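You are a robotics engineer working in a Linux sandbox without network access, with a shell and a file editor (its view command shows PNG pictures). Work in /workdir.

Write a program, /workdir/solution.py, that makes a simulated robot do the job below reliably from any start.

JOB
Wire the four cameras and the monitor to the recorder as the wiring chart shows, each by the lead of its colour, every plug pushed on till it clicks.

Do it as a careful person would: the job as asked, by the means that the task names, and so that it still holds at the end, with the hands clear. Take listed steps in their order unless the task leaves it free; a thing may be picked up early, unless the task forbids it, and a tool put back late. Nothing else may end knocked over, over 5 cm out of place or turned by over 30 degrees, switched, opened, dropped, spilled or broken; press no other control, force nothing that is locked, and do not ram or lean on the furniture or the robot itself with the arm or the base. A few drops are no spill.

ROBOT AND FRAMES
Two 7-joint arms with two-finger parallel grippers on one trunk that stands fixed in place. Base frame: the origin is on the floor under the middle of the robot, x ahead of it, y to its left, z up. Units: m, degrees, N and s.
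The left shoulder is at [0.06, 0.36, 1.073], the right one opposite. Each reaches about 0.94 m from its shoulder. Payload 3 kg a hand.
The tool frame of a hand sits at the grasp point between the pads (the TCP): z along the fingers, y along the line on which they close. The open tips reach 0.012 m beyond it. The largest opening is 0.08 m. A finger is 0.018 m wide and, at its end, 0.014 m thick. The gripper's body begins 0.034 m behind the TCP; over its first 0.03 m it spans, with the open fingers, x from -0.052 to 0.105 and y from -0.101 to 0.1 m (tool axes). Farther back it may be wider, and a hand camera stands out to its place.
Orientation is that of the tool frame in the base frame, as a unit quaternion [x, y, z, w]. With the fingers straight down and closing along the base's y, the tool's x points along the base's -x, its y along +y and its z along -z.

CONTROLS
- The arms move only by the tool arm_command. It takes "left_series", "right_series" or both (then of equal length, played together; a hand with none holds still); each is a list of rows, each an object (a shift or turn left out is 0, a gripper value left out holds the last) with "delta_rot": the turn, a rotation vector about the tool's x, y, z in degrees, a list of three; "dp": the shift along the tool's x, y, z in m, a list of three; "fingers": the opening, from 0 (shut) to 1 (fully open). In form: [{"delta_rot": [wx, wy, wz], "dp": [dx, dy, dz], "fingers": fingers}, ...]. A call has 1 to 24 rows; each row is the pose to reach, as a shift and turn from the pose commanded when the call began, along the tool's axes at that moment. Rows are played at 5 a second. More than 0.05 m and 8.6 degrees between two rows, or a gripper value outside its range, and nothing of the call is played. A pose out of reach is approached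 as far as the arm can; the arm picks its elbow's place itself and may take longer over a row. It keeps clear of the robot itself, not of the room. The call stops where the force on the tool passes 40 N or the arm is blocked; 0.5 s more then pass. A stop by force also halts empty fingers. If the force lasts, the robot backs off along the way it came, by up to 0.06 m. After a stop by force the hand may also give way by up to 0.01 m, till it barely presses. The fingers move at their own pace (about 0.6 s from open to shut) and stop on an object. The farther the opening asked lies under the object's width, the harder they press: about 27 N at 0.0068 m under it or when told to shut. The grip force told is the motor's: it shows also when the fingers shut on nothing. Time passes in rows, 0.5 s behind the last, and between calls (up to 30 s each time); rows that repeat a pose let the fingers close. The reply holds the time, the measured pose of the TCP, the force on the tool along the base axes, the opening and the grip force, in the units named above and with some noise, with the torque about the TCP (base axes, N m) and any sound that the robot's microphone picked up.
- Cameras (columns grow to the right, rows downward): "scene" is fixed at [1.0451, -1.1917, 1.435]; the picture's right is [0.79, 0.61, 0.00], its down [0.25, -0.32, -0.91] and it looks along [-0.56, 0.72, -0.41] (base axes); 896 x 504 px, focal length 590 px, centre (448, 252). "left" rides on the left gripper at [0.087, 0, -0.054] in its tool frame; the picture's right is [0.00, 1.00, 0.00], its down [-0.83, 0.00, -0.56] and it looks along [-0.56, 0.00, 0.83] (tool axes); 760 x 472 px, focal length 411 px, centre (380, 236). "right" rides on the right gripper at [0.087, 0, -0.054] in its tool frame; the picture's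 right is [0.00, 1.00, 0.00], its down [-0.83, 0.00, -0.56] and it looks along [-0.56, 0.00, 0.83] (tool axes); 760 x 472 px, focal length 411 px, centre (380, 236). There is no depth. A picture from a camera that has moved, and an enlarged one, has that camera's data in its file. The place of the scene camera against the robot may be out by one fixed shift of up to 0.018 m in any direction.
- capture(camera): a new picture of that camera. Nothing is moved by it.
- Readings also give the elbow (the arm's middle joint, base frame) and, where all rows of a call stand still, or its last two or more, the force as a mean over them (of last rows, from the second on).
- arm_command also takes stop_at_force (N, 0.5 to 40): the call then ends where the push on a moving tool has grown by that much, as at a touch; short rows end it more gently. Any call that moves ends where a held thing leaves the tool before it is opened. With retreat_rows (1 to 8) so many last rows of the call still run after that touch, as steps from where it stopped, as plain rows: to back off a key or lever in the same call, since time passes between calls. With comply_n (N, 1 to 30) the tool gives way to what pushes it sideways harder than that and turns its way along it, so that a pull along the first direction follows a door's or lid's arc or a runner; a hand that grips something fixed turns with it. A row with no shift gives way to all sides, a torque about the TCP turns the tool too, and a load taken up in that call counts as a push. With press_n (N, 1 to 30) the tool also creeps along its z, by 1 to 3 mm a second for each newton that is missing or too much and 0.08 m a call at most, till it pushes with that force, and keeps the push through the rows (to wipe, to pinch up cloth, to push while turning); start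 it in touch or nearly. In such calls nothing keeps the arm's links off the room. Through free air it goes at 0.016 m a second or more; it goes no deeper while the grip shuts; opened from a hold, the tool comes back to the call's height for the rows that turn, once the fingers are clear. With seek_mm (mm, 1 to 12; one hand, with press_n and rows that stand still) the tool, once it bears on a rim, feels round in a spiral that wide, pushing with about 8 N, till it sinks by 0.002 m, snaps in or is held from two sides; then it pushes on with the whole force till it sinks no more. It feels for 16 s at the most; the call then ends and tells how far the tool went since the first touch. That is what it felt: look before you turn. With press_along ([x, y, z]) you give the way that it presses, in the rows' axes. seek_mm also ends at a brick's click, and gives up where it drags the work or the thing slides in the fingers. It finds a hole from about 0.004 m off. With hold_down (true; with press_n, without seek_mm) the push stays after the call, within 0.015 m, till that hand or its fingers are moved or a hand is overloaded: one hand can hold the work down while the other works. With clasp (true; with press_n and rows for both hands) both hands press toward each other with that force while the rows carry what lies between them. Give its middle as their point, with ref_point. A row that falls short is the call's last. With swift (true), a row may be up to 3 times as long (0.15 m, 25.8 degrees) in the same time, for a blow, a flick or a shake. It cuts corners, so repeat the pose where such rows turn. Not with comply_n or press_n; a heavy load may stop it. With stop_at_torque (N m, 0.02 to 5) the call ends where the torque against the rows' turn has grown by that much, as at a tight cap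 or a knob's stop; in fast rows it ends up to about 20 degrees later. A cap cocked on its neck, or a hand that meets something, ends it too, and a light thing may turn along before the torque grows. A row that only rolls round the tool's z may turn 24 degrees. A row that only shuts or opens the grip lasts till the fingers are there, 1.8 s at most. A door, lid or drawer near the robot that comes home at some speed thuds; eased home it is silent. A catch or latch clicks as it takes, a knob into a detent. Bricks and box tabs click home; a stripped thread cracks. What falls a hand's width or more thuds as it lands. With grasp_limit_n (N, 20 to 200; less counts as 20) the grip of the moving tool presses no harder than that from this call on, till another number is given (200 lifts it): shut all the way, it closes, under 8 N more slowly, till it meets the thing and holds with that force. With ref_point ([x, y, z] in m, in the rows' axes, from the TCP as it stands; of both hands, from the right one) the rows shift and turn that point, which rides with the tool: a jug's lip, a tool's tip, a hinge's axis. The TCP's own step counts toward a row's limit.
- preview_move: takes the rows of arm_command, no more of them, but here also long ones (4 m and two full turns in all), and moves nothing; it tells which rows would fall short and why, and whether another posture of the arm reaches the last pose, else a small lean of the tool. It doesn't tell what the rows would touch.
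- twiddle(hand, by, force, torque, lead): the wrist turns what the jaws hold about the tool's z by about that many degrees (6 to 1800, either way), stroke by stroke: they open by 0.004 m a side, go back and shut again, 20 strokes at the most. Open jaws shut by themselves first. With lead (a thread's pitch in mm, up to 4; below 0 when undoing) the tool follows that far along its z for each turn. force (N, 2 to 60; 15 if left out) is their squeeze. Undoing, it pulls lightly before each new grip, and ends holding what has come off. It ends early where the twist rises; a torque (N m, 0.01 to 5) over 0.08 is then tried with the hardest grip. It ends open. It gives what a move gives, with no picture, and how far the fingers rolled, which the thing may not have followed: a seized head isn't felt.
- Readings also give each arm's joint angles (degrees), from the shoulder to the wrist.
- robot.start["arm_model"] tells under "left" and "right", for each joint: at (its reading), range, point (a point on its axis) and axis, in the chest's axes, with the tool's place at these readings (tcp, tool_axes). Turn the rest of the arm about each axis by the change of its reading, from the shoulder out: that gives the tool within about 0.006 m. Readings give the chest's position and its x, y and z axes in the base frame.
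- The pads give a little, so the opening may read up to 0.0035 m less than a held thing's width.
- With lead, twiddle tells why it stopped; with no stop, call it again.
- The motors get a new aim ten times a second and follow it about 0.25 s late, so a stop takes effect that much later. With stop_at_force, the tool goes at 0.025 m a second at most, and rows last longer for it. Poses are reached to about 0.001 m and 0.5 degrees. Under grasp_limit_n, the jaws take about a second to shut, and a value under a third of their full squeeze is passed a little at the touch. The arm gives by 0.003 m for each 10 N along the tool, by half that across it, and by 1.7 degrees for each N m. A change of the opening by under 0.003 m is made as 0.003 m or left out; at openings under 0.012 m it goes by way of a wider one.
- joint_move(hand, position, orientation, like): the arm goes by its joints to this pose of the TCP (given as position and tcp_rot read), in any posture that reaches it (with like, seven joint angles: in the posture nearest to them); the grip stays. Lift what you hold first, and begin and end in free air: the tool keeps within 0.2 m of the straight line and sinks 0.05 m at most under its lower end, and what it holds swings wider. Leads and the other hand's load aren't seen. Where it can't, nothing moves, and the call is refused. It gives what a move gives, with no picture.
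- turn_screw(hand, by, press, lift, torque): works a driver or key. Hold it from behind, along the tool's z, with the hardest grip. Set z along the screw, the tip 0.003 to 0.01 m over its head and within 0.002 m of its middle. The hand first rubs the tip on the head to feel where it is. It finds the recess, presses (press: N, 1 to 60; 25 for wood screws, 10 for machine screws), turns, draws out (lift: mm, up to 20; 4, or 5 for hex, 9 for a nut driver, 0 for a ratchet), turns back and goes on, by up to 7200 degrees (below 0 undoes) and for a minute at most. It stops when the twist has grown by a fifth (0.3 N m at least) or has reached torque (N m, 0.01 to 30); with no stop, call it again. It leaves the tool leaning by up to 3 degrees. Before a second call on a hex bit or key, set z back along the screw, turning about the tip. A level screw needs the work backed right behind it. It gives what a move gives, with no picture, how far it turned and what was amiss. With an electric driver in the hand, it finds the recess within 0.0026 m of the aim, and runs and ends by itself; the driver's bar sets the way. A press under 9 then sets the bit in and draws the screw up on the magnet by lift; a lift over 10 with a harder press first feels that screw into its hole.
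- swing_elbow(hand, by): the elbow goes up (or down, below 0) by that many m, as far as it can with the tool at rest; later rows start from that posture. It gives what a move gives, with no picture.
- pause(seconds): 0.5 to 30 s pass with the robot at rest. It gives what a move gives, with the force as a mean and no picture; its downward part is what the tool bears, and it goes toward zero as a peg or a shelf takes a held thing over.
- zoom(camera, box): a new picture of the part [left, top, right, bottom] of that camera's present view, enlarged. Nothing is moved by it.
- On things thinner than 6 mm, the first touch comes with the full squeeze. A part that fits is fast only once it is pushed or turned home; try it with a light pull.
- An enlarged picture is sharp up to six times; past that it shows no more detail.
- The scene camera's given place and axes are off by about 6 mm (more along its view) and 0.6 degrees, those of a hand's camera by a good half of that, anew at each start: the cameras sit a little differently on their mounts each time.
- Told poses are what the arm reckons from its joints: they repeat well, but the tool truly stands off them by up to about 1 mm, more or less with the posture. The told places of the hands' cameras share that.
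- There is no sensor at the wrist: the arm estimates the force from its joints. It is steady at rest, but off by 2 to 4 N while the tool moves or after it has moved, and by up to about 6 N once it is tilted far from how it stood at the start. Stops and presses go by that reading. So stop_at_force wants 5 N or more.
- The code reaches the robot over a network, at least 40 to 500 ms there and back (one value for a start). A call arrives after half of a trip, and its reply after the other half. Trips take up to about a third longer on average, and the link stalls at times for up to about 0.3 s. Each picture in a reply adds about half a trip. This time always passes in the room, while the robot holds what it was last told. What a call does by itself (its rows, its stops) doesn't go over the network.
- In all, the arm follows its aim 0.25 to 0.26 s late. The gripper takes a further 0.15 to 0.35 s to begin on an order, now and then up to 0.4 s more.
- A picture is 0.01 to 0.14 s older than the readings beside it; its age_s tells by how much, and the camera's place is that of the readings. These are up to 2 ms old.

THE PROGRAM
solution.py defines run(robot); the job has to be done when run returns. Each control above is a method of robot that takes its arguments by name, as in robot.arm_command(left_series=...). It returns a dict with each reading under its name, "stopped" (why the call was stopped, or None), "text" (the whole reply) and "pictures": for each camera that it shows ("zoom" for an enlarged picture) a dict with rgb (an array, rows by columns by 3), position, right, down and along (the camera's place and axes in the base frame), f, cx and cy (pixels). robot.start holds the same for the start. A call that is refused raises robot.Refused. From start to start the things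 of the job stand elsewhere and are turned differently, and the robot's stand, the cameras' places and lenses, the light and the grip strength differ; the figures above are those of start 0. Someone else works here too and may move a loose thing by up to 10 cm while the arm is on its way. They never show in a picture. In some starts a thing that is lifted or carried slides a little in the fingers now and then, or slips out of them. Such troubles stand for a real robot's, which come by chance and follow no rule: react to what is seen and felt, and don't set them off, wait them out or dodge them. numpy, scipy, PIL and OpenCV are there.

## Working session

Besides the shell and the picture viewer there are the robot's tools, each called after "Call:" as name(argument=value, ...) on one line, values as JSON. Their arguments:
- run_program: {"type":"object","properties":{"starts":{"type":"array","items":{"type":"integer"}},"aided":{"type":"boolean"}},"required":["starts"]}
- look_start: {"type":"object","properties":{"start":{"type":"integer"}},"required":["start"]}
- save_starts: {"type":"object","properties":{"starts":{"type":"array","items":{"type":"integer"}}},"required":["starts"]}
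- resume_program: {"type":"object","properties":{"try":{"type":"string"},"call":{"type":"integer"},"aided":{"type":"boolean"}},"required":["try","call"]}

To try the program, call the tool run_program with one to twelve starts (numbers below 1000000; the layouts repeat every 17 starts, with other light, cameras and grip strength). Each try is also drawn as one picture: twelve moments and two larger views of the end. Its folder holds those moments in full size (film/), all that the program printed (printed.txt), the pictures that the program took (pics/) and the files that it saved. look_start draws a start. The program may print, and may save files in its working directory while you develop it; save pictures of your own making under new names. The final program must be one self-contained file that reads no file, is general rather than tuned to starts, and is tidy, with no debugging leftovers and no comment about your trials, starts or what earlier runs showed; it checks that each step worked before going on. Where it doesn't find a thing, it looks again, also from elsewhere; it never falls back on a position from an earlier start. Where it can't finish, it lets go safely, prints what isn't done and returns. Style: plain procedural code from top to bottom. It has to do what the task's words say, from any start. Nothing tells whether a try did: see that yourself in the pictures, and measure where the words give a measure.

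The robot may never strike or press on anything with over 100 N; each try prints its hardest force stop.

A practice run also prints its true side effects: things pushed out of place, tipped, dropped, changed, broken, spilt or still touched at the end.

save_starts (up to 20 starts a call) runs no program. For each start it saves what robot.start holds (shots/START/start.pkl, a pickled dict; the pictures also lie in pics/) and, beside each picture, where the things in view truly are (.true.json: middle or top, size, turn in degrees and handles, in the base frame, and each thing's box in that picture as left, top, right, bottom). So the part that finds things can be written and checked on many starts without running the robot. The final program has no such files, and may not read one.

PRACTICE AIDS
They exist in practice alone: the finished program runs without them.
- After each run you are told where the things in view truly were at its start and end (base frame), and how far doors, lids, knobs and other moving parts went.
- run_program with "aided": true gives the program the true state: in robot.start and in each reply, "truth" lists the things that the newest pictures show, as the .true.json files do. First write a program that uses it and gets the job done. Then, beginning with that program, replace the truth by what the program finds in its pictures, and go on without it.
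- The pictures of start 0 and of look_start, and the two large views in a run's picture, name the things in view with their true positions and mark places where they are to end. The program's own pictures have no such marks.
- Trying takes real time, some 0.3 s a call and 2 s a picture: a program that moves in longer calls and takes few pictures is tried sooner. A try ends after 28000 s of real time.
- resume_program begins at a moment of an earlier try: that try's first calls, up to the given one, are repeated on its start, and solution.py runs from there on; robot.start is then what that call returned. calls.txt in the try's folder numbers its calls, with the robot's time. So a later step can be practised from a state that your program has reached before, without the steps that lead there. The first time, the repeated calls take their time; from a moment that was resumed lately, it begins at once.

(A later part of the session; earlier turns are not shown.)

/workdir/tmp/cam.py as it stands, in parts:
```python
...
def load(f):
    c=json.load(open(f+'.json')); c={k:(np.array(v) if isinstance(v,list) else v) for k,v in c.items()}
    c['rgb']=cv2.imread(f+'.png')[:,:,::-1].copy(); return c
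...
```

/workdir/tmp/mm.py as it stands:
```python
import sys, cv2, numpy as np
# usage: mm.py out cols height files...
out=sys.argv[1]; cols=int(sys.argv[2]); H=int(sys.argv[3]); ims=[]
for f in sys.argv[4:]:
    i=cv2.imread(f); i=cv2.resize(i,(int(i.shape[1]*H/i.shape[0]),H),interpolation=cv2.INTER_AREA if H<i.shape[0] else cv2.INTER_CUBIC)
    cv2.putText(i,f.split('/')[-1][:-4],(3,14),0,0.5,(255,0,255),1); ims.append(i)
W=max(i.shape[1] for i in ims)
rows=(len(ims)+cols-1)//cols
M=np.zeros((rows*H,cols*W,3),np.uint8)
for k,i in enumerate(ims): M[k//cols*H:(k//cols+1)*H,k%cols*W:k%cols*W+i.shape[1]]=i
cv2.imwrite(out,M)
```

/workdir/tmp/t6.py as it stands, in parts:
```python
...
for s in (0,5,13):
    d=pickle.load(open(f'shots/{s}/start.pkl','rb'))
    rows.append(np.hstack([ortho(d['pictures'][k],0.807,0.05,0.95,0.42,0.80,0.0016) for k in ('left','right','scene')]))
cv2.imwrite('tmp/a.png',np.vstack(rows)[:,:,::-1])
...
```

View /workdir/tmp/a.png

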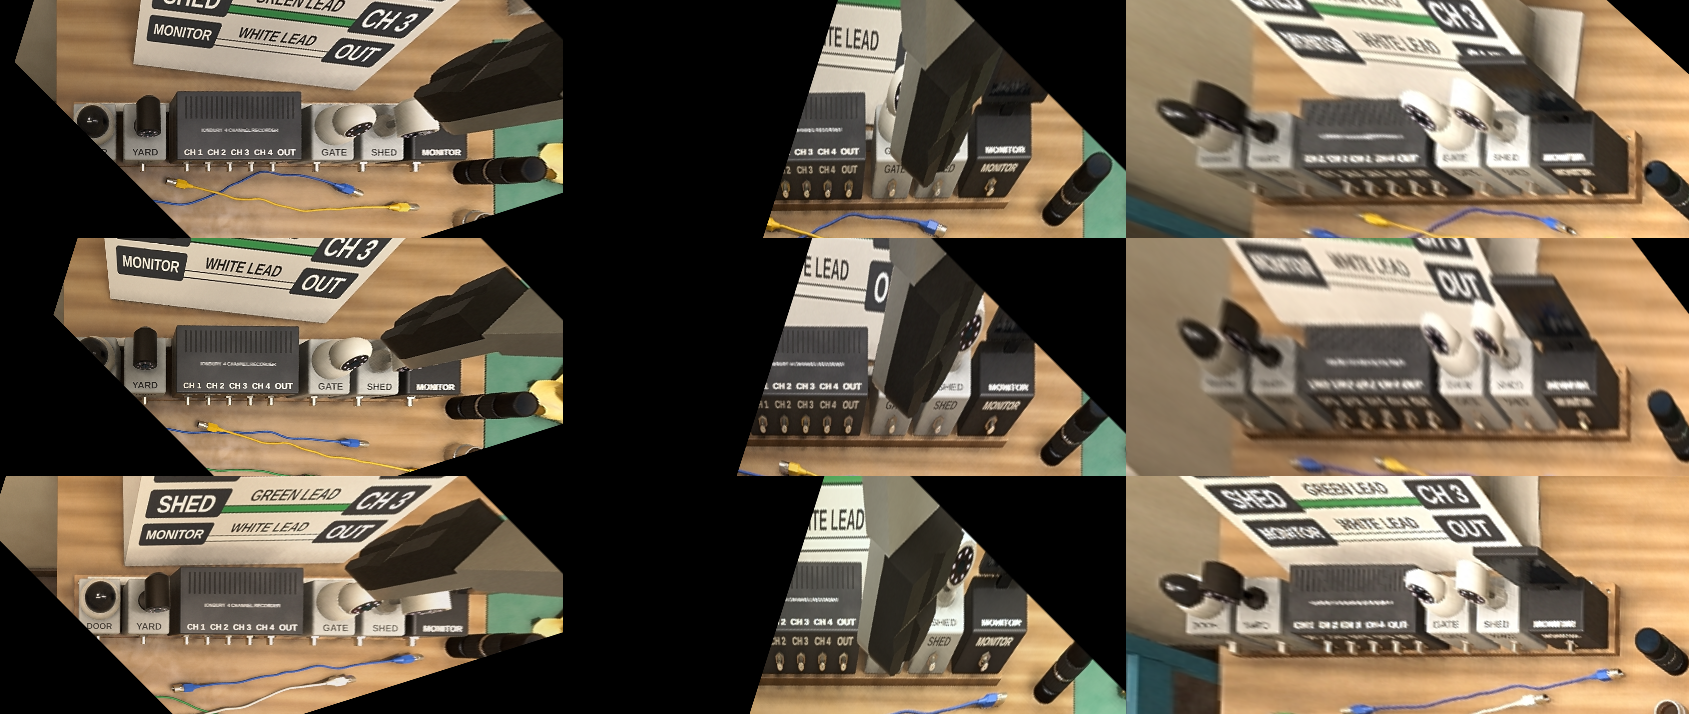

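```bash
mkdir -p /workdir/src; cd /workdir; cat > src/a_head.py <<'E'
"""Wire four cameras and a monitor to a recorder as the wiring chart shows.

The right arm does the work. Places are given in the frame of the board that carries the devices: u along the row of
sockets, n the way a plug is pushed on, h up from the table, with the origin under the tip of the middle socket.
A pose of the hand is (u, n, h, heading, tilt, roll): heading is the way its camera faces, counted from u toward n,
tilt swings the fingers that way and roll swings them to the left of it.
"""
import cv2
import numpy as np
from scipy import ndimage
from scipy.optimize import least_squares, linear_sum_assignment, minimize
from scipy.spatial.transform import Rotation

# The board and its devices (m).
SOCKETS = {"DOOR": -0.230, "YARD": -0.150, "CH 1": -0.074, "CH 2": -0.037, "CH 3": 0.0, "CH 4": 0.037, "OUT": 0.074,
           "GATE": 0.150, "SHED": 0.230, "MONITOR": 0.322}
SOCKET_H = 0.0335
BOX_TOP = 0.067
TABLE_Z = 0.74

FINGERS_DOWN = np.diag([-1.0, 1.0, -1.0])
UP = np.array([0.0, 0.0, 1.0])

S = {}  # what is known during a run: the robot, its last reply, the board's frame, the hand's pose, the plugs made


E
cat > src/b_move.py <<'E'
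# ---------------------------------------------------------------------------------------------------------- moving

def tool_axes(heading, tilt=0.0, roll=0.0):
    """The tool's axes as columns; arrays of angles give a stack of them."""
    angles = np.stack(np.broadcast_arrays(heading, roll, np.negative(tilt)), -1)
    return Rotation.from_euler("ZXY", angles, degrees=True).as_matrix() @ FINGERS_DOWN


def way(heading):
    return np.array([np.cos(np.radians(heading)), np.sin(np.radians(heading)), 0.0])


def wrap(angle):
    return (angle + 180.0) % 360.0 - 180.0


def set_frame(origin, yaw):
    """Take this as the board's frame and restate the hand's pose in it."""
    near = S["at"][3] + S["yaw"] - yaw if "at" in S else -yaw
    S["origin"], S["yaw"] = np.array(origin, float), yaw
    S["axes"] = Rotation.from_euler("z", yaw, degrees=True).as_matrix()
    S["at"] = measured_pose(near)


def measured_pose(near_heading):
    position = S["axes"].T @ (np.array(S["reply"]["right_position"]) - S["origin"])
    axes = S["axes"].T @ Rotation.from_quat(S["reply"]["right_tcp_rot"]).as_matrix()
    heading, roll, pitch = Rotation.from_matrix(axes @ FINGERS_DOWN).as_euler("ZXY", degrees=True)
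    return np.r_[position, near_heading + wrap(heading - near_heading), -pitch, roll]


def rows_to(poses):
    axes = tool_axes(*S["at"][3:])
    return [{"dp": (axes.T @ (pose[:3] - S["at"][:3])).tolist(),
             "delta_rot": Rotation.from_matrix(axes.T @ tool_axes(*pose[3:])).as_rotvec(degrees=True).tolist()}
            for pose in poses]


def steps_through(stations, step, turn):
    poses, last = [], S["at"]
    for station in stations:
        change = np.asarray(station, float) - last
        angle = np.hypot(abs(change[3]) + 0.5 * abs(change[4]), np.hypot(change[4], change[5]))
        count = int(max(1, np.ceil(np.linalg.norm(change[:3]) / step), np.ceil(angle / turn)))
        poses += [last + change * k / count for k in range(1, count + 1)]
        last = last + change
    return poses


def move(*stations, step=0.04, turn=8.0, opening=None, wait=0, **options):
    """Take the right hand through these poses. True if nothing stopped it."""
    poses = steps_through(stations, step, turn)
    poses += [poses[-1]] * wait
    for first in range(0, len(poses), 22):
        part = poses[first:first + 22]
        rows = rows_to(part)
        if opening is not None:
            rows = [dict(row, fingers=opening / 0.08) for row in rows]
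        S["reply"] = S["robot"].arm_command(right_series=rows, **options)
        S["at"] = part[-1]
        now = measured_pose(S["at"][3])
        astray = np.linalg.norm(now[:3] - S["at"][:3]) > 0.006 or np.abs(now[3:] - S["at"][3:]).max() > 3.0
        if S["reply"]["stopped"] or astray or "press_n" in options:
            S["at"] = now
        if S["reply"]["stopped"] or astray:
            return False
    return True


def move_exactly(*stations, **options):
    """As move, and what the hand then still misses of the last pose is made up."""
    if not move(*stations, wait=1, **options):
        return False
    now = measured_pose(S["at"][3])
    goal, S["at"] = S["at"], now
    if np.linalg.norm(now[:3] - goal[:3]) > 0.0005 or np.abs(now[3:] - goal[3:]).max() > 0.5:
        return move(goal, wait=1)
    return True


def shifted(pose, shift):
    return np.r_[pose[:3] + np.asarray(shift), pose[3:]]


def raised(pose, height):
    return shifted(pose, UP * max(0.0, height - pose[2]))


def park_left_arm():
    start = S["reply"]
    axes = Rotation.from_quat(start["left_tcp_rot"]).as_matrix()
    shift = axes.T @ (np.array([0.25, 0.62, 1.15]) - start["left_position"])
    turn = Rotation.from_matrix(axes.T @ tool_axes(60.0)).as_rotvec(degrees=True)
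    count = int(min(24, max(np.linalg.norm(shift) / 0.045, np.linalg.norm(turn) / 8.0) + 1))
    S["reply"] = S["robot"].arm_command(left_series=[
        {"dp": (shift * k / count).tolist(), "delta_rot": (turn * k / count).tolist()} for k in range(1, count + 1)])


E
cat > src/c_see.py <<'E'
# ---------------------------------------------------------------------------------------------------------- pictures

def view_of(picture, mount=np.zeros(6), origin=None, axes=None):
    """A picture with its camera in the board's frame, corrected for the way the camera sits on its mount."""
    origin, axes = (S["origin"], S["axes"]) if origin is None else (origin, axes)
    told = np.stack([picture["right"], picture["down"], picture["along"]], 1)
    return {"rgb": picture["rgb"], "f": picture["f"], "centre": np.array([picture["cx"], picture["cy"]]),
            "position": axes.T @ (picture["position"] + told @ mount[:3] - origin),
            "axes": axes.T @ told @ Rotation.from_rotvec(mount[3:]).as_matrix()}


def take_picture(camera="right", box=None):
    reply = S["robot"].capture(camera=camera) if box is None else S["robot"].zoom(camera=camera, box=box)
    return next(iter(reply["pictures"].values()))


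def look(box=None):
    return view_of(take_picture(box=box), S["mount"])


def project(view, points):
    """Pixel coordinates, with the middle of the first pixel at 0."""
    local = (np.asarray(points) - view["position"]) @ view["axes"]
    return view["centre"] - 0.5 + view["f"] * local[..., :2] / np.maximum(local[..., 2:], 1e-3)


def in_picture(view, pixels, border=0):
    height, width = view["rgb"].shape[:2]
    return ((pixels >= border) & (pixels <= np.array([width - 1, height - 1]) - border)).all(-1)


def behind_fingers(view, points):
    """Which points the open fingers may hide from a hand's camera."""
    local = (np.asarray(points) - view["position"]) @ view["axes"]
    return (local[..., 1] > 0.19 * local[..., 2]) & (np.abs(local[..., 0]) > 0.26 * local[..., 2])


def sample(image, pixels):
    pixels = np.asarray(pixels, np.float32)
    return cv2.remap(image, pixels[..., 0], pixels[..., 1], cv2.INTER_LINEAR, borderMode=cv2.BORDER_REPLICATE)


def level_grid(u_range, n_range, height, cell):
    u, n = np.meshgrid(np.arange(*u_range, cell), np.arange(*n_range, cell))
    return np.dstack([u, n, np.full(u.shape, height)])


def blur(image, sigma):
    return cv2.GaussianBlur(np.asarray(image, np.float32), (0, 0), sigma)


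E
cat > src/d_board.py <<'E'
# ---------------------------------------------------------------------------------------------------------- the board

def guess_board(pictures):
    """Likely frames (origin, yaw) of the board, best first: a dark recorder's top between light boxes."""
    cell = 0.005
    grid = level_grid((0.1, 1.3), (-0.8, 0.8), TABLE_Z + BOX_TOP, cell)
    total, count = np.zeros(grid.shape[:2]), np.zeros(grid.shape[:2])
    for camera, picture in pictures:
        view = view_of(picture, origin=np.zeros(3), axes=np.eye(3))
        pixels = project(view, grid)
        seen = in_picture(view, pixels) & ~(behind_fingers(view, grid) & (camera != "scene"))
        if seen.any():
            blue = np.log(sample(blur(view["rgb"], 1.0), pixels) + 8.0)[..., 1:].mean(-1)
            total += seen * np.clip((blue - np.percentile(blue[seen], 90) + 0.55) / 0.35, -1, 1)
            count += seen
    lightness = (total / np.sqrt(np.maximum(count, 1))).astype(np.float32)
    parts = [(-1, [(-0.095, 0.095, 0.03, 0.115)]), (1, [(-0.26, -0.2, 0.02, 0.05), (-0.18, -0.115, 0.02, 0.05)]),
             (1, [(0.115, 0.18, 0.02, 0.06), (0.2, 0.26, 0.02, 0.05)]), (-1, [(0.285, 0.36, 0.025, 0.075)])]
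    x, y = np.meshgrid(*[np.arange(-76, 77) * cell] * 2)
    found = []
    for yaw in np.arange(-180.0, 0.1, 3.0):
        u, n = x * way(yaw)[0] + y * way(yaw)[1], y * way(yaw)[0] - x * way(yaw)[1]
        means = []
        for sign, boxes in parts:
            mask = sum((u > u0) & (u < u1) & (n > n0) & (n < n1) for u0, u1, n0, n1 in boxes)
            means.append(cv2.filter2D(lightness, -1, (sign * mask / mask.sum()).astype(np.float32)))
        score = np.min(means, 0) + np.mean(means, 0)
        row, column = np.unravel_index(score.argmax(), score.shape)
        found.append((score.max(), np.r_[grid[row, column, :2], TABLE_Z], yaw))
    guesses = []
    for score, origin, yaw in sorted(found, key=lambda item: -item[0]):
        if all(np.linalg.norm(origin - other) > 0.04 or abs(yaw - turn) > 15 for other, turn in guesses):
            guesses.append((origin, yaw))
    return guesses[:3]


def find_pin_holes(view, names, reach, slack):
    """Pixels of the dark pin holes in the sockets' pale faces, sought up to reach from where they are expected."""
    cell, half = 0.0002, 16
    radius = np.hypot(*np.mgrid[-half:half + 1, -half:half + 1]) * cell
    template, mask = blur(radius > 0.0008, 1.5), (radius < 0.003).astype(np.float32)
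    span = int((reach + slack) / cell)
    across, upward = np.meshgrid(*[np.arange(-span - half, span + half + 1) * cell] * 2)
    grey, scores = view["rgb"].astype(np.float32).mean(2), {}
    for name in names:
        tip = np.array([SOCKETS[name], 0.0, SOCKET_H])
        if in_picture(view, project(view, tip), 15) and not behind_fingers(view, tip):
            patch = sample(grey, project(view, tip + np.dstack([across, 0 * across, upward])))
            score = np.nan_to_num(cv2.matchTemplate(patch, template, cv2.TM_CCOEFF_NORMED, mask=mask), 0, 0, 0, 0)
            scores[name] = score * (cv2.erode(blur(patch, 8.0), np.ones((3, 3)))[half:-half, half:-half] > 25)
    if not scores:
        return {}
    size = 2 * int(slack / cell) + 1
    joint = blur(sum(cv2.dilate(score, np.ones((size, size))) ** 2 for score in scores.values()), size / 4)
    middle = np.array(np.unravel_index(joint.argmax(), joint.shape))
    holes = {}
    for name, score in scores.items():
        low = np.maximum(middle - size // 2 - 2, 0)
        window = score[low[0]:low[0] + size + 4, low[1]:low[1] + size + 4]
        if window.max() > 0.7:
            peak = ndimage.center_of_mass(np.maximum(window - window.max() + 0.05, 0))
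            rise, aside = (low + peak - span) * cell
            holes[name] = project(view, [SOCKETS[name] + aside, 0.0, SOCKET_H + rise])
    return holes


def adjust_frame(sightings, guess):
    """Fit the board's frame and the camera's mount to the pin holes seen. Gives their misses in pixels."""
    def misses(x):
        axes = Rotation.from_euler("z", x[9], degrees=True).as_matrix()
        return np.concatenate([
            project(view_of(picture, x[:6], x[6:9], axes), [[SOCKETS[name], 0, SOCKET_H] for name in holes])
            - list(holes.values()) for picture, holes in sightings if holes])

    prior, spread = np.r_[np.zeros(6), guess], np.array([0.005] * 3 + [0.012] * 3 + [0.02, 0.02, 0.004, 3.0])
    fit = least_squares(lambda x: np.r_[misses(x).ravel(), 0.5 * (x - prior) / spread],
                        np.r_[S["mount"], S["origin"], S["yaw"]], x_scale=spread, loss="soft_l1", f_scale=0.7).x
    S["mount"] = fit[:6]
    set_frame(fit[6:9], fit[9])
    return np.linalg.norm(misses(fit), axis=1)


def measure_board(origin, yaw):
    """Look at the sockets from several sides. True if they are where this guess has them, now known exactly."""
    S["mount"] = np.zeros(6)
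    set_frame(origin, yaw)
    stations = [(0.0, -0.09, 0.115, 90, 15, 0), (-0.06, -0.07, 0.10, 60, 15, 0), (0.0, -0.07, 0.11, 90, 10, 25),
                (0.0, -0.06, 0.115, 90, -3, 0), (0.0, -0.07, 0.11, 90, 10, -25), (0.06, -0.07, 0.10, 120, 15, 0),
                (0.02, -0.08, 0.115, 90, 33, 0), (0.20, -0.09, 0.11, 90, 22, 0)]
    move(raised(np.array(stations[0], float), 0.25), opening=0.08)
    sightings = []
    for station in stations:
        move(station, wait=1)
        picture = take_picture()
        first = not sightings
        holes = find_pin_holes(view_of(picture, S["mount"]), list(SOCKETS)[2:7] if first else SOCKETS,
                               0.018 if first else 0.009, 0.003)
        if first and len(holes) < 4:
            return False
        sightings.append((picture, holes))
        adjust_frame(sightings, np.r_[origin, yaw])
    sightings = [(picture, find_pin_holes(view_of(picture, S["mount"]), SOCKETS, 0.0005, 0.001))
                 for picture, _ in sightings]
    misses = adjust_frame(sightings, np.r_[origin, yaw])
    return len(misses) >= 25 and np.median(misses) < 1.0


def find_board():
    pictures = list(S["robot"].start["pictures"].items())
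    for heading in (None, 45.0, 0.0, 90.0):
        if heading is not None:
            move(raised(S["at"], S["at"][2] + 0.1))
            set_frame([0.0, 0.0, TABLE_Z], 0.0)
            move(np.r_[[0.1, -0.25, 0.0] + 0.4 * way(heading), heading, 0, 0] + [0, 0, 0.42, 0, 0, 0], wait=1)
            pictures = pictures[-2:] + [("scene", take_picture("scene")), ("right", take_picture())]
        for origin, yaw in guess_board(pictures):
            if measure_board(origin, yaw):
                return True
    return False


E
cat > tmp/t7.py <<'E'
import pickle,time
exec(''.join(open('src/'+f).read() for f in ('a_head.py','b_move.py','c_see.py','d_board.py')).replace("        if all(np.linalg.norm(origin - other)","        S.setdefault('sc',{})[(tuple(origin),yaw)]=score\n        if all(np.linalg.norm(origin - other)"))
U=np.array([1,-1,0])/2**.5; N=np.array([1,1,0])/2**.5
print(np.abs(tool_axes(30,10,5)-(Rotation.from_euler('z',30,degrees=True)*Rotation.from_euler('x',5,degrees=True)*Rotation.from_euler('y',-10,degrees=True)*Rotation.from_quat([0,1,0,0])).as_matrix()).max())
for s in range(17):
    d=pickle.load(open(f'shots/{s}/start.pkl','rb')); t=time.time()
    g=guess_board(list(d['pictures'].items()))
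    print(s,[(round(o@U,3),round(o@N,3),y,round(float(S['sc'][(tuple(o),y)]),2)) for o,y in g],round(time.time()-t,1))
E
python tmp/t7.py | sed 's/np.float64//g'
```

```text
1.1102230246251565e-16
0 [((0.431), (0.53), (-42.0), 1.66), ((0.389), (0.523), (-132.0), 1.3), ((0.495), (0.453), (0.0), 1.14)] 1.3
1 [((0.467), (0.544), (-42.0), 1.61), ((0.071), (0.502), (-36.0), 1.6), ((0.216), (0.569), (-174.0), 1.47)] 1.6
2 [((0.435), (0.52), (-42.0), 1.63), ((-0.035), (0.417), (-141.0), 1.48), ((-0.081), (0.421), (-129.0), 1.46)] 1.5
3 [((0.226), (0.283), (-12.0), 1.58), ((0.209), (0.322), (-21.0), 1.37), ((0.332), (0.544), (-141.0), 1.19)] 1.8
4 [((0.477), (0.477), (-12.0), 1.43), ((0.4), (0.569), (-42.0), 1.25), ((0.421), (0.527), (-54.0), 1.16)] 1.8
5 [((-0.255), (0.41), (-114.0), 1.6), ((-0.212), (0.396), (-105.0), 1.48), ((0.435), (0.541), (-42.0), 1.39)] 1.7
6 [((0.212), (-0.071), (-99.0), 1.9), ((0.336), (0.569), (-42.0), 1.65), ((0.152), (0.209), (-159.0), 1.21)] 1.6
7 [((0.431), (0.537), (-42.0), 1.77), ((0.152), (0.35), (0.0), 1.3), ((0.29), (-0.007), (-132.0), 1.27)] 1.4
8 [((0.435), (0.548), (-42.0), 1.32), ((0.375), (0.615), (-174.0), 1.3), ((-0.046), (0.491), (-144.0), 1.22)] 1.3
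9 [((-0.198), (0.495), (-60.0), 1.43), ((0.428), (0.555), (-42.0), 1.43), ((-0.389), (0.707), (-153.0), 1.4)] 1.3
10 [((0.424), (0.537), (-42.0), 1.61), ((0.499), (0.463), (0.0), 1.36), ((-0.23), (0.371), (-111.0), 1.22)] 1.3
11 [((0.421), (0.569), (-39.0), 1.35), ((-0.244), (0.392), (-108.0), 1.07), ((0.477), (0.477), (-12.0), 1.07)] 1.5
12 [((0.131), (0.315), (-18.0), 1.65), ((-0.071), (0.424), (-135.0), 1.63), ((0.018), (0.392), (-165.0), 1.52)] 1.5
13 [((0.417), (0.537), (-42.0), 1.77), ((0.361), (0.615), (-180.0), 1.33), ((0.318), (0.608), (-168.0), 1.32)] 1.6
14 [((0.343), (0.605), (-42.0), 1.42), ((0.138), (0.35), (-15.0), 1.28), ((0.159), (0.308), (-3.0), 1.16)] 1.7
15 [((0.438), (0.53), (-42.0), 1.87), ((0.4), (0.527), (-129.0), 1.24), ((0.403), (0.544), (-147.0), 1.13)] 1.7
16 [((0.424), (0.537), (-42.0), 1.43), ((0.304), (0.537), (-117.0), 1.14), ((0.332), (0.559), (-135.0), 1.03)] 1.7
```

```bash
cd /workdir; cat > tmp/t8.py <<'E'
import pickle,time
exec(''.join(open('src/'+f).read() for f in ('a_head.py','b_move.py','c_see.py','d_board.py')))
org={3:(0.385,0.532),12:(0.385,0.532),6:(0.335,0.582),14:(0.335,0.582)}
U=np.array([1,-1,0])/2**.5; N=np.array([1,1,0])/2**.5
ax=np.stack([U,N,UP],1)
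acc={}
for s in range(17):
    d=pickle.load(open(f'shots/{s}/start.pkl','rb')); o=org.get(s,(0.435,0.532))
    for k,p in d['pictures'].items():
        v=view_of(p,origin=o[0]*U+o[1]*N+UP*0.74,axes=ax); g=level_grid((-0.35,0.5),(-0.15,0.22),0.067,0.0015)
        px=project(v,g); seen=in_picture(v,px)&~(behind_fingers(v,g)&(k!='scene'))
        a=acc.setdefault(k,[0,0]); a[0]=a[0]+sample(v['rgb'],px)*seen[...,None].astype(float); a[1]=a[1]+seen
ims=[(a[0]/np.maximum(a[1],1)[...,None])[::-1].astype(np.uint8) for a in acc.values()]
im=np.vstack(ims).copy()
for u in np.arange(-0.3,0.5,0.1): cv2.line(im,(int((u+0.35)/0.0015),0),(int((u+0.35)/0.0015),2000),(255,0,255),1)
for k in range(3):
    for n in (0,0.1): cv2.line(im,(0,k*247+int((0.22-n)/0.0015)),(20,k*247+int((0.22-n)/0.0015)),(255,0,255),1)
cv2.imwrite('tmp/a.png',cv2.resize(im[:,:,::-1],None,fx=1.5,fy=1.5))
E
python tmp/t8.py
```

```text
(no output)
```

View /workdir/tmp/a.png

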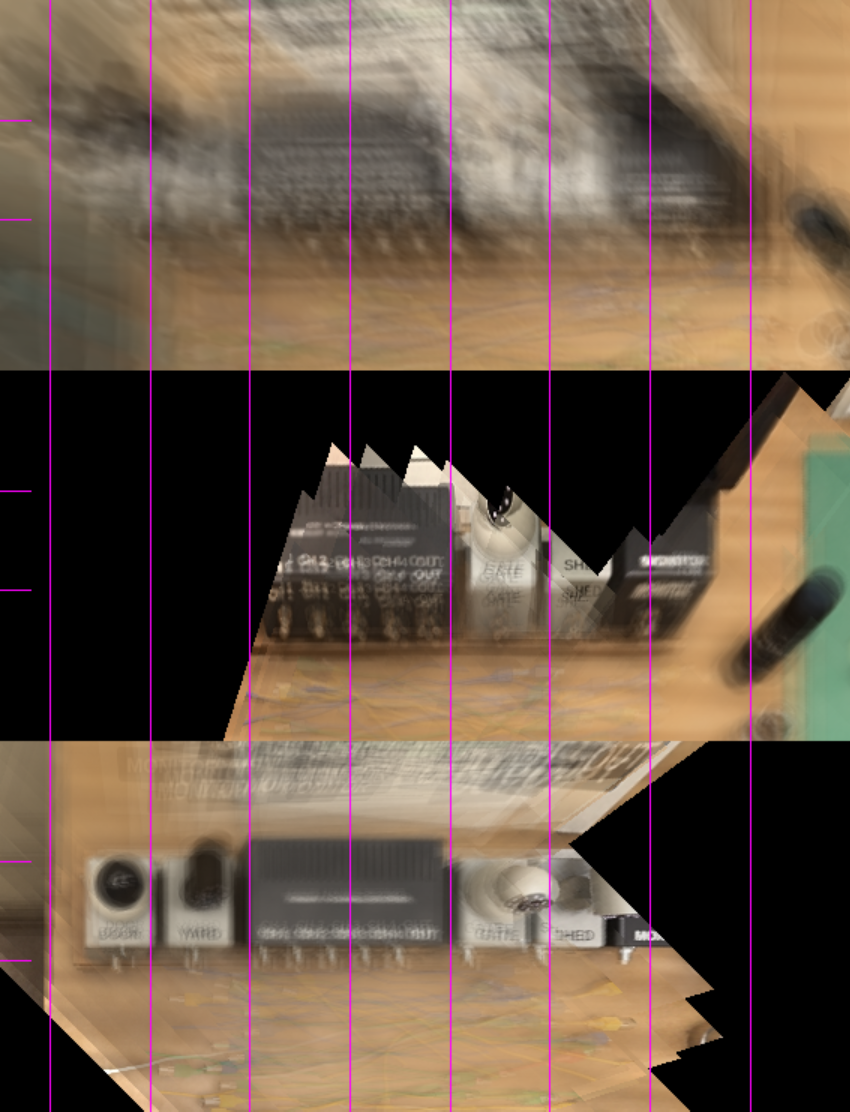

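```bash
cd /workdir; python - <<'E'
s=open('src/d_board.py').read()
a=s.index('def guess_board'); b=s.index('def find_pin_holes')
new='''def guess_board(pictures):
    """Likely frames (origin, yaw) of the board, best first: a dark recorder between light boxes, wood before it."""
    cell = 0.005
    grid = level_grid((0.1, 1.3), (-0.8, 0.8), TABLE_Z + BOX_TOP, cell)
    votes, weight = np.zeros(grid.shape), np.full(grid.shape[:2], 0.05)
    for camera, picture in pictures:
        view = view_of(picture, origin=np.zeros(3), axes=np.eye(3))
        pixels = project(view, grid)
        seen = in_picture(view, pixels) & ~(behind_fingers(view, grid) & (camera != "scene"))
        red, green, blue = np.moveaxis(np.log(sample(blur(view["rgb"], 1.2), pixels) + 4.0), -1, 0)
        brown = seen & (red - blue > 0.4) & (red - blue < 0.95) & (green > 4.5)
        if brown.sum() > 200:
            warmth, level = red - blue - np.median((red - blue)[brown]), green - np.median(green[brown])
            grey = np.clip((-0.15 - warmth) / 0.15, 0, 1)
            bright = np.clip((level + 0.6) / 0.3, 0, 1)
            trust = seen * (0.4 if camera == "scene" else 1.0)
            votes += trust[..., None] * np.dstack([grey * (1 - bright), grey * bright, (1 - grey) * bright])
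            weight += trust
    dark, light, wood = np.moveaxis((votes / weight[..., None]).astype(np.float32), -1, 0)
    parts = [(dark, [(-0.10, 0.10, 0.018, 0.12)]), (dark, [(-0.10, -0.07, 0.02, 0.12), (0.07, 0.10, 0.02, 0.12)]),
             (light, [(-0.265, -0.195, 0.018, 0.045), (-0.185, -0.115, 0.018, 0.045)]),
             (light, [(0.115, 0.185, 0.018, 0.09), (0.195, 0.26, 0.018, 0.05)]), (dark, [(0.28, 0.365, 0.02, 0.06)]),
             (wood, [(-0.15, 0.3, -0.14, -0.06)]), (1 - dark, [(-0.09, 0.09, 0.125, 0.15)])]
    x, y = np.meshgrid(*[np.arange(-76, 77) * cell] * 2)
    found = []
    for yaw in np.arange(-150.0, -0.1, 2.5):
        u, n = x * way(yaw)[0] + y * way(yaw)[1], y * way(yaw)[0] - x * way(yaw)[1]
        score = 0.0
        for image, boxes in parts:
            mask = sum((u > u0) & (u < u1) & (n > n0) & (n < n1) for u0, u1, n0, n1 in boxes)
            score = score + np.log(0.15 + cv2.filter2D(image, -1, (mask / mask.sum()).astype(np.float32)))
        row, column = np.unravel_index(score.argmax(), score.shape)
        found.append((score.max(), np.r_[grid[row, column, :2], TABLE_Z], yaw))
    guesses = []
    for score, origin, yaw in sorted(found, key=lambda item: -item[0]):
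        if all(np.linalg.norm(origin - other) > 0.04 or abs(yaw - turn) > 15 for other, turn in guesses):
            guesses.append((origin, yaw))
    return guesses[:3]


'''
open('src/d_board.py','w').write(s[:a]+new+s[b:])
E
python tmp/t7.py | sed 's/np.float64//g'
```

```text
1.1102230246251565e-16
0 [((0.435), (0.534), (-42.5), -0.18), ((0.382), (0.559), (-27.5), -2.57), ((0.764), (0.495), (-82.5), -2.85)] 2.9
1 [((0.438), (0.537), (-42.5), -0.73), ((0.424), (0.53), (-60.0), -3.15), ((0.145), (0.491), (-27.5), -3.39)] 3.0
2 [((0.435), (0.534), (-42.5), -0.54), ((0.389), (0.537), (-30.0), -2.1), ((0.346), (0.552), (-22.5), -2.7)] 3.0
3 [((0.389), (0.537), (-45.0), -0.74), ((0.166), (0.385), (-5.0), -2.78), ((0.378), (0.548), (-27.5), -2.98)] 3.0
4 [((0.428), (0.569), (-42.5), -1.36), ((0.209), (0.831), (-90.0), -2.02), ((-0.24), (0.382), (-105.0), -2.57)] 3.0
5 [((0.435), (0.541), (-42.5), -0.0), ((0.23), (0.795), (-85.0), -2.31), ((-0.209), (0.4), (-107.5), -2.5)] 2.3
6 [((0.336), (0.576), (-45.0), -0.1), ((0.049), (0.403), (-2.5), -2.25), ((0.286), (0.569), (-32.5), -2.51)] 2.1
7 [((0.428), (0.541), (-45.0), -0.32), ((0.46), (0.933), (-150.0), -2.71), ((0.499), (0.923), (-140.0), -2.81)] 2.2
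8 [((0.438), (0.544), (-42.5), -0.63), ((0.247), (0.785), (-82.5), -2.66), ((0.198), (0.841), (-92.5), -2.67)] 2.1
9 [((0.431), (0.552), (-42.5), -0.3), ((0.166), (0.484), (-25.0), -1.57), ((0.134), (0.396), (-5.0), -2.08)] 2.3
10 [((0.431), (0.537), (-42.5), -0.41), ((-0.219), (0.368), (-107.5), -2.33), ((0.424), (0.523), (-25.0), -2.45)] 2.2
11 [((0.431), (0.559), (-40.0), -1.26), ((-0.247), (0.396), (-107.5), -2.03), ((-0.226), (0.431), (-122.5), -2.39)] 2.0
12 [((0.382), (0.537), (-42.5), -0.28), ((0.074), (0.357), (-2.5), -2.39), ((0.35), (0.52), (-25.0), -2.56)] 2.1
13 [((0.421), (0.541), (-42.5), -0.63), ((0.127), (0.403), (-7.5), -2.7), ((0.414), (0.598), (-62.5), -2.8)] 2.4
14 [((0.343), (0.598), (-42.5), -0.78), ((0.329), (0.59), (-60.0), -3.1), ((0.219), (0.771), (-150.0), -3.19)] 2.3
15 [((0.435), (0.534), (-42.5), -0.26), ((0.198), (0.417), (-12.5), -1.94), ((0.141), (0.438), (-20.0), -2.31)] 2.5
16 [((0.431), (0.544), (-42.5), -0.42), ((0.431), (0.601), (-57.5), -3.02), ((0.095), (0.392), (-7.5), -3.04)] 2.2
```

```bash
cd /workdir; python - <<'E'
s=open('src/d_board.py').read()
a=s.index('    guesses = []\n'); b=s.index('def find_pin_holes')
s=s[:a]+'''    guesses = []
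    for score, origin, yaw in sorted(found, key=lambda item: -item[0]):
        if all(np.linalg.norm(origin - other) > 0.04 or abs(yaw - turn) > 15 for _, other, turn in guesses):
            guesses.append((score, origin, yaw))
    return guesses


'''+s[b:]
s=s.replace('Likely frames (origin, yaw) of','Likely frames (score, origin, yaw) of')
a=s.index('def find_board')
s=s[:a]+'''def find_board():
    guesses = [guess[1:] for guess in guess_board(S["robot"].start["pictures"].items())[:2]]
    guesses += [(np.array([0.1, -0.25, TABLE_Z]) + 0.65 * way(ahead), ahead - 90.0) for ahead in (25.0, 0.0, 55.0)]
    for origin, yaw in guesses:
        set_frame(origin, yaw)
        move(raised(S["at"], 0.3), OVERVIEW, opening=0.08, wait=1)
        score, origin, yaw = guess_board([("right", take_picture())])[0]
        if score > -1.5 and measure_board(origin, yaw):
            return True
    return False


'''
open('src/d_board.py','w').write(s)
s=open('src/a_head.py').read()
s=s.replace('FINGERS_DOWN =','OVERVIEW = np.array([0.05, -0.19, 0.40, 90.0, -10.0, 0.0])\n\nFINGERS_DOWN =')
open('src/a_head.py','w').write(s)
E
cat > dev/log.py <<'E'

# ---- dev logging
import pickle, time
LOG=[]
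_take=take_picture
def take_picture(camera="right", box=None):
    reply = S["robot"].capture(camera=camera) if box is None else S["robot"].zoom(camera=camera, box=box)
    pic=next(iter(reply["pictures"].values()))
    import inspect
    tag='/'.join(f.function for f in inspect.stack()[1:5] if f.function not in('look',))
    LOG.append(dict(pic={k:v for k,v in pic.items()},tag=tag,at=S.get('at'),mount=S.get('mount'),origin=S.get('origin'),axes=S.get('axes'),truth=reply.get('truth'),camera=camera,box=box,made=dict(S.get('made',{})),extra=S.get('extra'),t=S['reply']['time']))
    S['truth']=reply.get('truth')
    return pic
def dump():
    for e in LOG:
        if 'rgb' in e['pic']: e['png']=cv2.imencode('.png',e['pic']['rgb'])[1]; e['pic']={k:v for k,v in e['pic'].items() if k!='rgb'}
    pickle.dump(LOG,open('log.pkl','wb'))
_adj=adjust_frame
def adjust_frame(s,g):
    m=_adj(s,g); print('adjust',[len(h) for _,h in s],np.round(np.median(m),2),np.round(m.max(),2),np.round(S['mount'][:3]*1000,1),np.round(np.degrees(S['mount'][3:]),2),np.round(S['origin'],4),round(S['yaw'],2)); return m
_gb=guess_board
def guess_board(p):
    g=_gb(p); print('guess',[(round(float(s),2),np.round(o,3).tolist(),float(y)) for s,o,y in g[:2]]); return g
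def tb(P): return S['axes'].T@(np.array(P)-S['origin'])
def truth_plugs():
    out=[]
    T=S['truth'] or []
    for t in T:
        if t['name'].endswith('patch plug'):
            c=t['name'].split()[0]; ld=[x for x in T if x['name']==c+' patch lead']
            P=tb(t['centre']); a=None
            if ld:
                e=min([tb(x) for x in ld[0]['corners']],key=lambda x:np.linalg.norm(x-P)); a=np.degrees(np.arctan2((P-e)[1],(P-e)[0]))
            out.append((c,P,a,t.get('tilt')))
    return out
E
cat > dev/e3.py <<'E'
def run(robot):
    S.update(robot=robot,reply=robot.start)
    park_left_arm()
    print(find_board(),S['reply']['time'])
    print(move(raised(S['at'],0.2),OVERVIEW,wait=1)); look(); P=truth_plugs()
    look([0,0,420,261]); look([340,0,760,261])
    P.sort(key=lambda p:p[1][0])
    for c,p,a,_ in P[::2]:
        if a<-60: a+=360
        pose=np.r_[p[:2]+0.03*way(a)[:2],0.135,a,-10,0]
        print(c,p,a,move(raised(S['at'],0.15),raised(pose,0.15),pose,wait=1),S['reply']['right_joint angles']); look()
        if p[1]<-0.11:
            move(np.r_[p[:2],0.06,a,10,0],wait=1); look()
    pv=robot.preview_move(right_series=rows_to([np.array([0.322,-0.015,0.04,90,10,0.])])); print({k:v for k,v in pv.items()})
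    pv=robot.preview_move(right_series=rows_to([np.array([0.322,-0.015,0.04,90,25,-20.])])); print({k:v for k,v in pv.items()})
    pv=robot.preview_move(right_series=rows_to(steps_through([np.array([0.0,-0.2,0.04,-100,10,0.])],0.3,30))); print({k:v for k,v in pv.items()})
    if PROFILE:
        move(raised(S['at'],0.3))
        set_frame([0,0,0],0.0); move([0.45,-0.05,1.05,0,0,0],opening=0.03)
        r=robot.joint_move(hand='left',position=[0.45,0.27,1.15],orientation=Rotation.from_matrix(tool_axes(-90,56)).as_quat().tolist())
        for hd in (0,90,180):
            move([0.45,-0.05,1.05,hd,0,0],wait=2); take_picture('left',[230,130,530,316])
    dump()
E
cat > mk.sh <<'E'
#!/bin/bash
# mk.sh [extra files...] : solution.py = src/*.py + extras
cd /workdir; cat src/[a-z]_*.py "$@" > solution.py; python -m py_compile solution.py
E
chmod +x mk.sh; echo "PROFILE=True" > tmp/p.py; ./mk.sh dev/log.py dev/e3.py tmp/p.py
```

```text
(no output)
```

Call:
run_program(starts=[21,28], aided=true)

```text
start 21: the program crashed; ended at 33 s after 13 calls; force stops 0; side effects: none; picture: runs/005_start21/film.png
truly, at the start (base frame, m): yellow patch lead middle [0.723, -0.111, 0.743]; yellow patch plug middle [0.535, -0.016, 0.748], turned 87.0 degrees; yellow patch plug middle [0.909, -0.208, 0.748], turned 150.0 degrees; blue patch lead middle [0.689, -0.014, 0.743]; blue patch plug middle [0.545, 0.139, 0.748], turned -7.0 degrees; blue patch plug middle [0.841, -0.158, 0.749], turned 62.0 degrees; red patch lead middle [0.603, -0.192, 0.743]; red patch plug middle [0.448, -0.05, 0.748], turned 38.0 degrees; red patch plug middle [0.757, -0.334, 0.748], turned 38.0 degrees; green patch lead middle [0.718, -0.076, 0.745]; green patch plug middle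 [0.615, 0.105, 0.748], turned 6.0 degrees; green patch plug middle [0.81, -0.264, 0.748], turned 37.0 degrees; white patch lead middle [0.524, -0.066, 0.743]; white patch plug middle [0.382, 0.088, 0.748], turned 35.0 degrees; white patch plug middle [0.666, -0.221, 0.748], turned 36.0 degrees; wiring chart middle [0.844, 0.277, 0.873], turned -46.0 degrees
truly, at the end (base frame, m): yellow patch lead middle [0.723, -0.111, 0.743]; yellow patch plug middle [0.535, -0.016, 0.748], turned 87.0 degrees; yellow patch plug middle [0.909, -0.208, 0.748], turned 150.0 degrees; blue patch lead middle [0.689, -0.014, 0.743]; blue patch plug middle [0.545, 0.139, 0.748], turned -7.0 degrees; blue patch plug middle [0.841, -0.158, 0.749], turned 62.0 degrees; red patch lead middle [0.603, -0.192, 0.743]; red patch plug middle [0.448, -0.05, 0.748], turned 38.0 degrees; red patch plug middle [0.757, -0.334, 0.748], turned 38.0 degrees; green patch lead middle [0.718, -0.076, 0.745]; green patch plug middle [0.615, 0.105, 0.748], turned 6.0 degrees; green patch plug middle [0.81, -0.264, 0.748], turned 37.0 degrees; white patch lead middle [0.524, -0.066, 0.743]; white patch plug middle [0.382, 0.088, 0.748], turned 35.0 degrees; white patch plug middle [0.666, -0.221, 0.748], turned 36.0 degrees
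guess [(-0.36, [0.69, 0.075, 0.74], -42.5), (-2.3, [0.735, 0.425, 0.74], -90.0)]
guess [(-2.24, [0.67, 0.055, 0.74], -45.0), (-3.67, [0.69, 0.095, 0.74], -55.0)]
guess [(-2.27, [0.68, 0.07, 0.74], -47.5), (-3.27, [0.64, 0.36, 0.74], -67.5)]
guess [(-2.88, [0.675, 0.09, 0.74], -40.0), (-4.2, [0.67, 0.065, 0.74], -57.5)]
guess [(-5.25, [0.775, -0.42, 0.74], -150.0), (-5.76, [0.83, -0.275, 0.74], -45.0)]
guess [(-2.83, [0.28, 0.265, 0.74], -2.5), (-3.48, [0.35, 0.225, 0.74], -20.0)]
False 29.5
True
Traceback (most recent call last):
  File "solution.py", line 342, in run
    print(move(raised(S['at'],0.2),OVERVIEW,wait=1)); look(); P=truth_plugs()
                                                      ~~~~^^
  File "solution.py", line 144, in look
    return view_of(take_picture(box=box), S["mount"])
                                          ~^^^^^^^^^
KeyError: 'mount'

start 28: the program crashed; ended at 35 s after 13 calls; force stops 0; side effects: none; picture: runs/005_start28/film.png
truly, at the start (base frame, m): yellow patch lead middle [0.711, -0.074, 0.744]; yellow patch plug middle [0.6, 0.099, 0.748], turned 52.0 degrees; yellow patch plug middle [0.798, -0.263, 0.748], turned 9.0 degrees; blue patch lead middle [0.672, 0.048, 0.743]; blue patch plug middle [0.519, 0.191, 0.748], turned 15.0 degrees; blue patch plug middle [0.825, -0.096, 0.748], turned 28.0 degrees; red patch lead middle [0.532, -0.138, 0.743]; red patch plug middle [0.385, 0.012, 0.748], turned 35.0 degrees; red patch plug middle [0.678, -0.289, 0.748], turned 35.0 degrees; green patch lead middle [0.663, -0.021, 0.743]; green patch plug middle [0.515, 0.128, 0.748], turned 30.0 degrees; green patch plug middle [0.811, -0.169, 0.748], turned 38.0 degrees; white patch lead middle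 [0.575, -0.08, 0.743]; white patch plug middle [0.43, 0.071, 0.748], turned 37.0 degrees; white patch plug middle [0.722, -0.231, 0.748], turned 37.0 degrees
truly, at the end (base frame, m): yellow patch lead middle [0.711, -0.074, 0.744]; yellow patch plug middle [0.6, 0.099, 0.748], turned 52.0 degrees; yellow patch plug middle [0.798, -0.263, 0.748], turned 9.0 degrees; blue patch lead middle [0.672, 0.048, 0.743]; blue patch plug middle [0.519, 0.191, 0.748], turned 15.0 degrees; blue patch plug middle [0.825, -0.096, 0.748], turned 28.0 degrees; red patch lead middle [0.532, -0.138, 0.743]; red patch plug middle [0.385, 0.012, 0.748], turned 35.0 degrees; red patch plug middle [0.678, -0.289, 0.748], turned 35.0 degrees; green patch lead middle [0.663, -0.021, 0.743]; green patch plug middle [0.515, 0.128, 0.748], turned 30.0 degrees; green patch plug middle [0.811, -0.169, 0.748], turned 38.0 degrees; white patch lead middle [0.575, -0.08, 0.743]; white patch plug middle [0.43, 0.071, 0.748], turned 37.0 degrees; white patch plug middle [0.722, -0.231, 0.748], turned 37.0 degrees
guess [(-0.85, [0.68, 0.07, 0.74], -42.5), (-2.8, [0.7, 0.035, 0.74], -60.0)]
guess [(-3.24, [0.675, 0.075, 0.74], -50.0), (-4.08, [0.67, 0.125, 0.74], -150.0)]
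guess [(-2.7, [0.675, 0.07, 0.74], -45.0), (-3.68, [0.7, 0.035, 0.74], -10.0)]
guess [(-2.7, [0.67, 0.065, 0.74], -45.0), (-3.8, [0.7, 0.035, 0.74], -10.0)]
guess [(-5.93, [0.745, -0.03, 0.74], -47.5), (-6.23, [0.885, -0.21, 0.74], -72.5)]
guess [(-3.51, [0.665, 0.06, 0.74], -47.5), (-4.75, [0.665, 0.03, 0.74], -30.0)]
False 29.6
True
Traceback (most recent call last):
  File "solution.py", line 342, in run
    print(move(raised(S['at'],0.2),OVERVIEW,wait=1)); look(); P=truth_plugs()
                                                      ~~~~^^
  File "solution.py", line 144, in look
    return view_of(take_picture(box=box), S["mount"])
                                          ~^^^^^^^^^
KeyError: 'mount'
```

```bash
cd /workdir; ls runs
```

```text
002_start0
003_start0
004_start0
005_start21
005_start28
```

```bash
cd /workdir; ls runs/005_start21/pics | head -20; python tmp/mm.py tmp/a.png 2 472 $(ls runs/005_start21/pics/*right.png | sed -n 2p) $(ls runs/005_start28/pics/*right.png | sed -n 2p)
```

```text
000_left.json
000_left.png
000_right.json
000_right.png
000_scene.json
000_scene.png
004_right.json
004_right.png
007_right.json
007_right.png
010_right.json
010_right.png
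012_right.json
012_right.png
015_right.json
015_right.png
017_right.json
017_right.png
```

View /workdir/tmp/a.png

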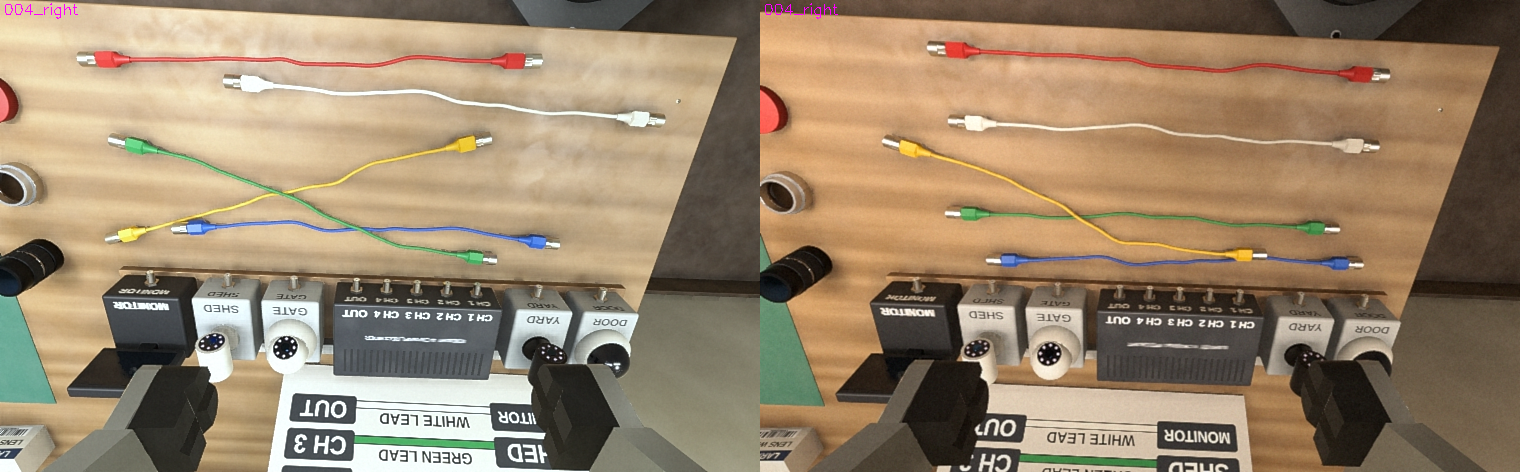

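```bash
cd /workdir; sed -i 's/move(raised(S\["at"\], 0.3), OVERVIEW, opening=0.08, wait=1)/move(raised(S["at"], 0.3), OVERVIEW + [0, 0.03, 0, 0, 12, 0], opening=0.08, wait=1)/' src/d_board.py; sed -i 's/0.19 \* local/0.24 * local/; s/0.26 \* local/0.29 * local/' src/c_see.py; ./mk.sh dev/log.py dev/e3.py tmp/p.py
```

```text
(no output)
```

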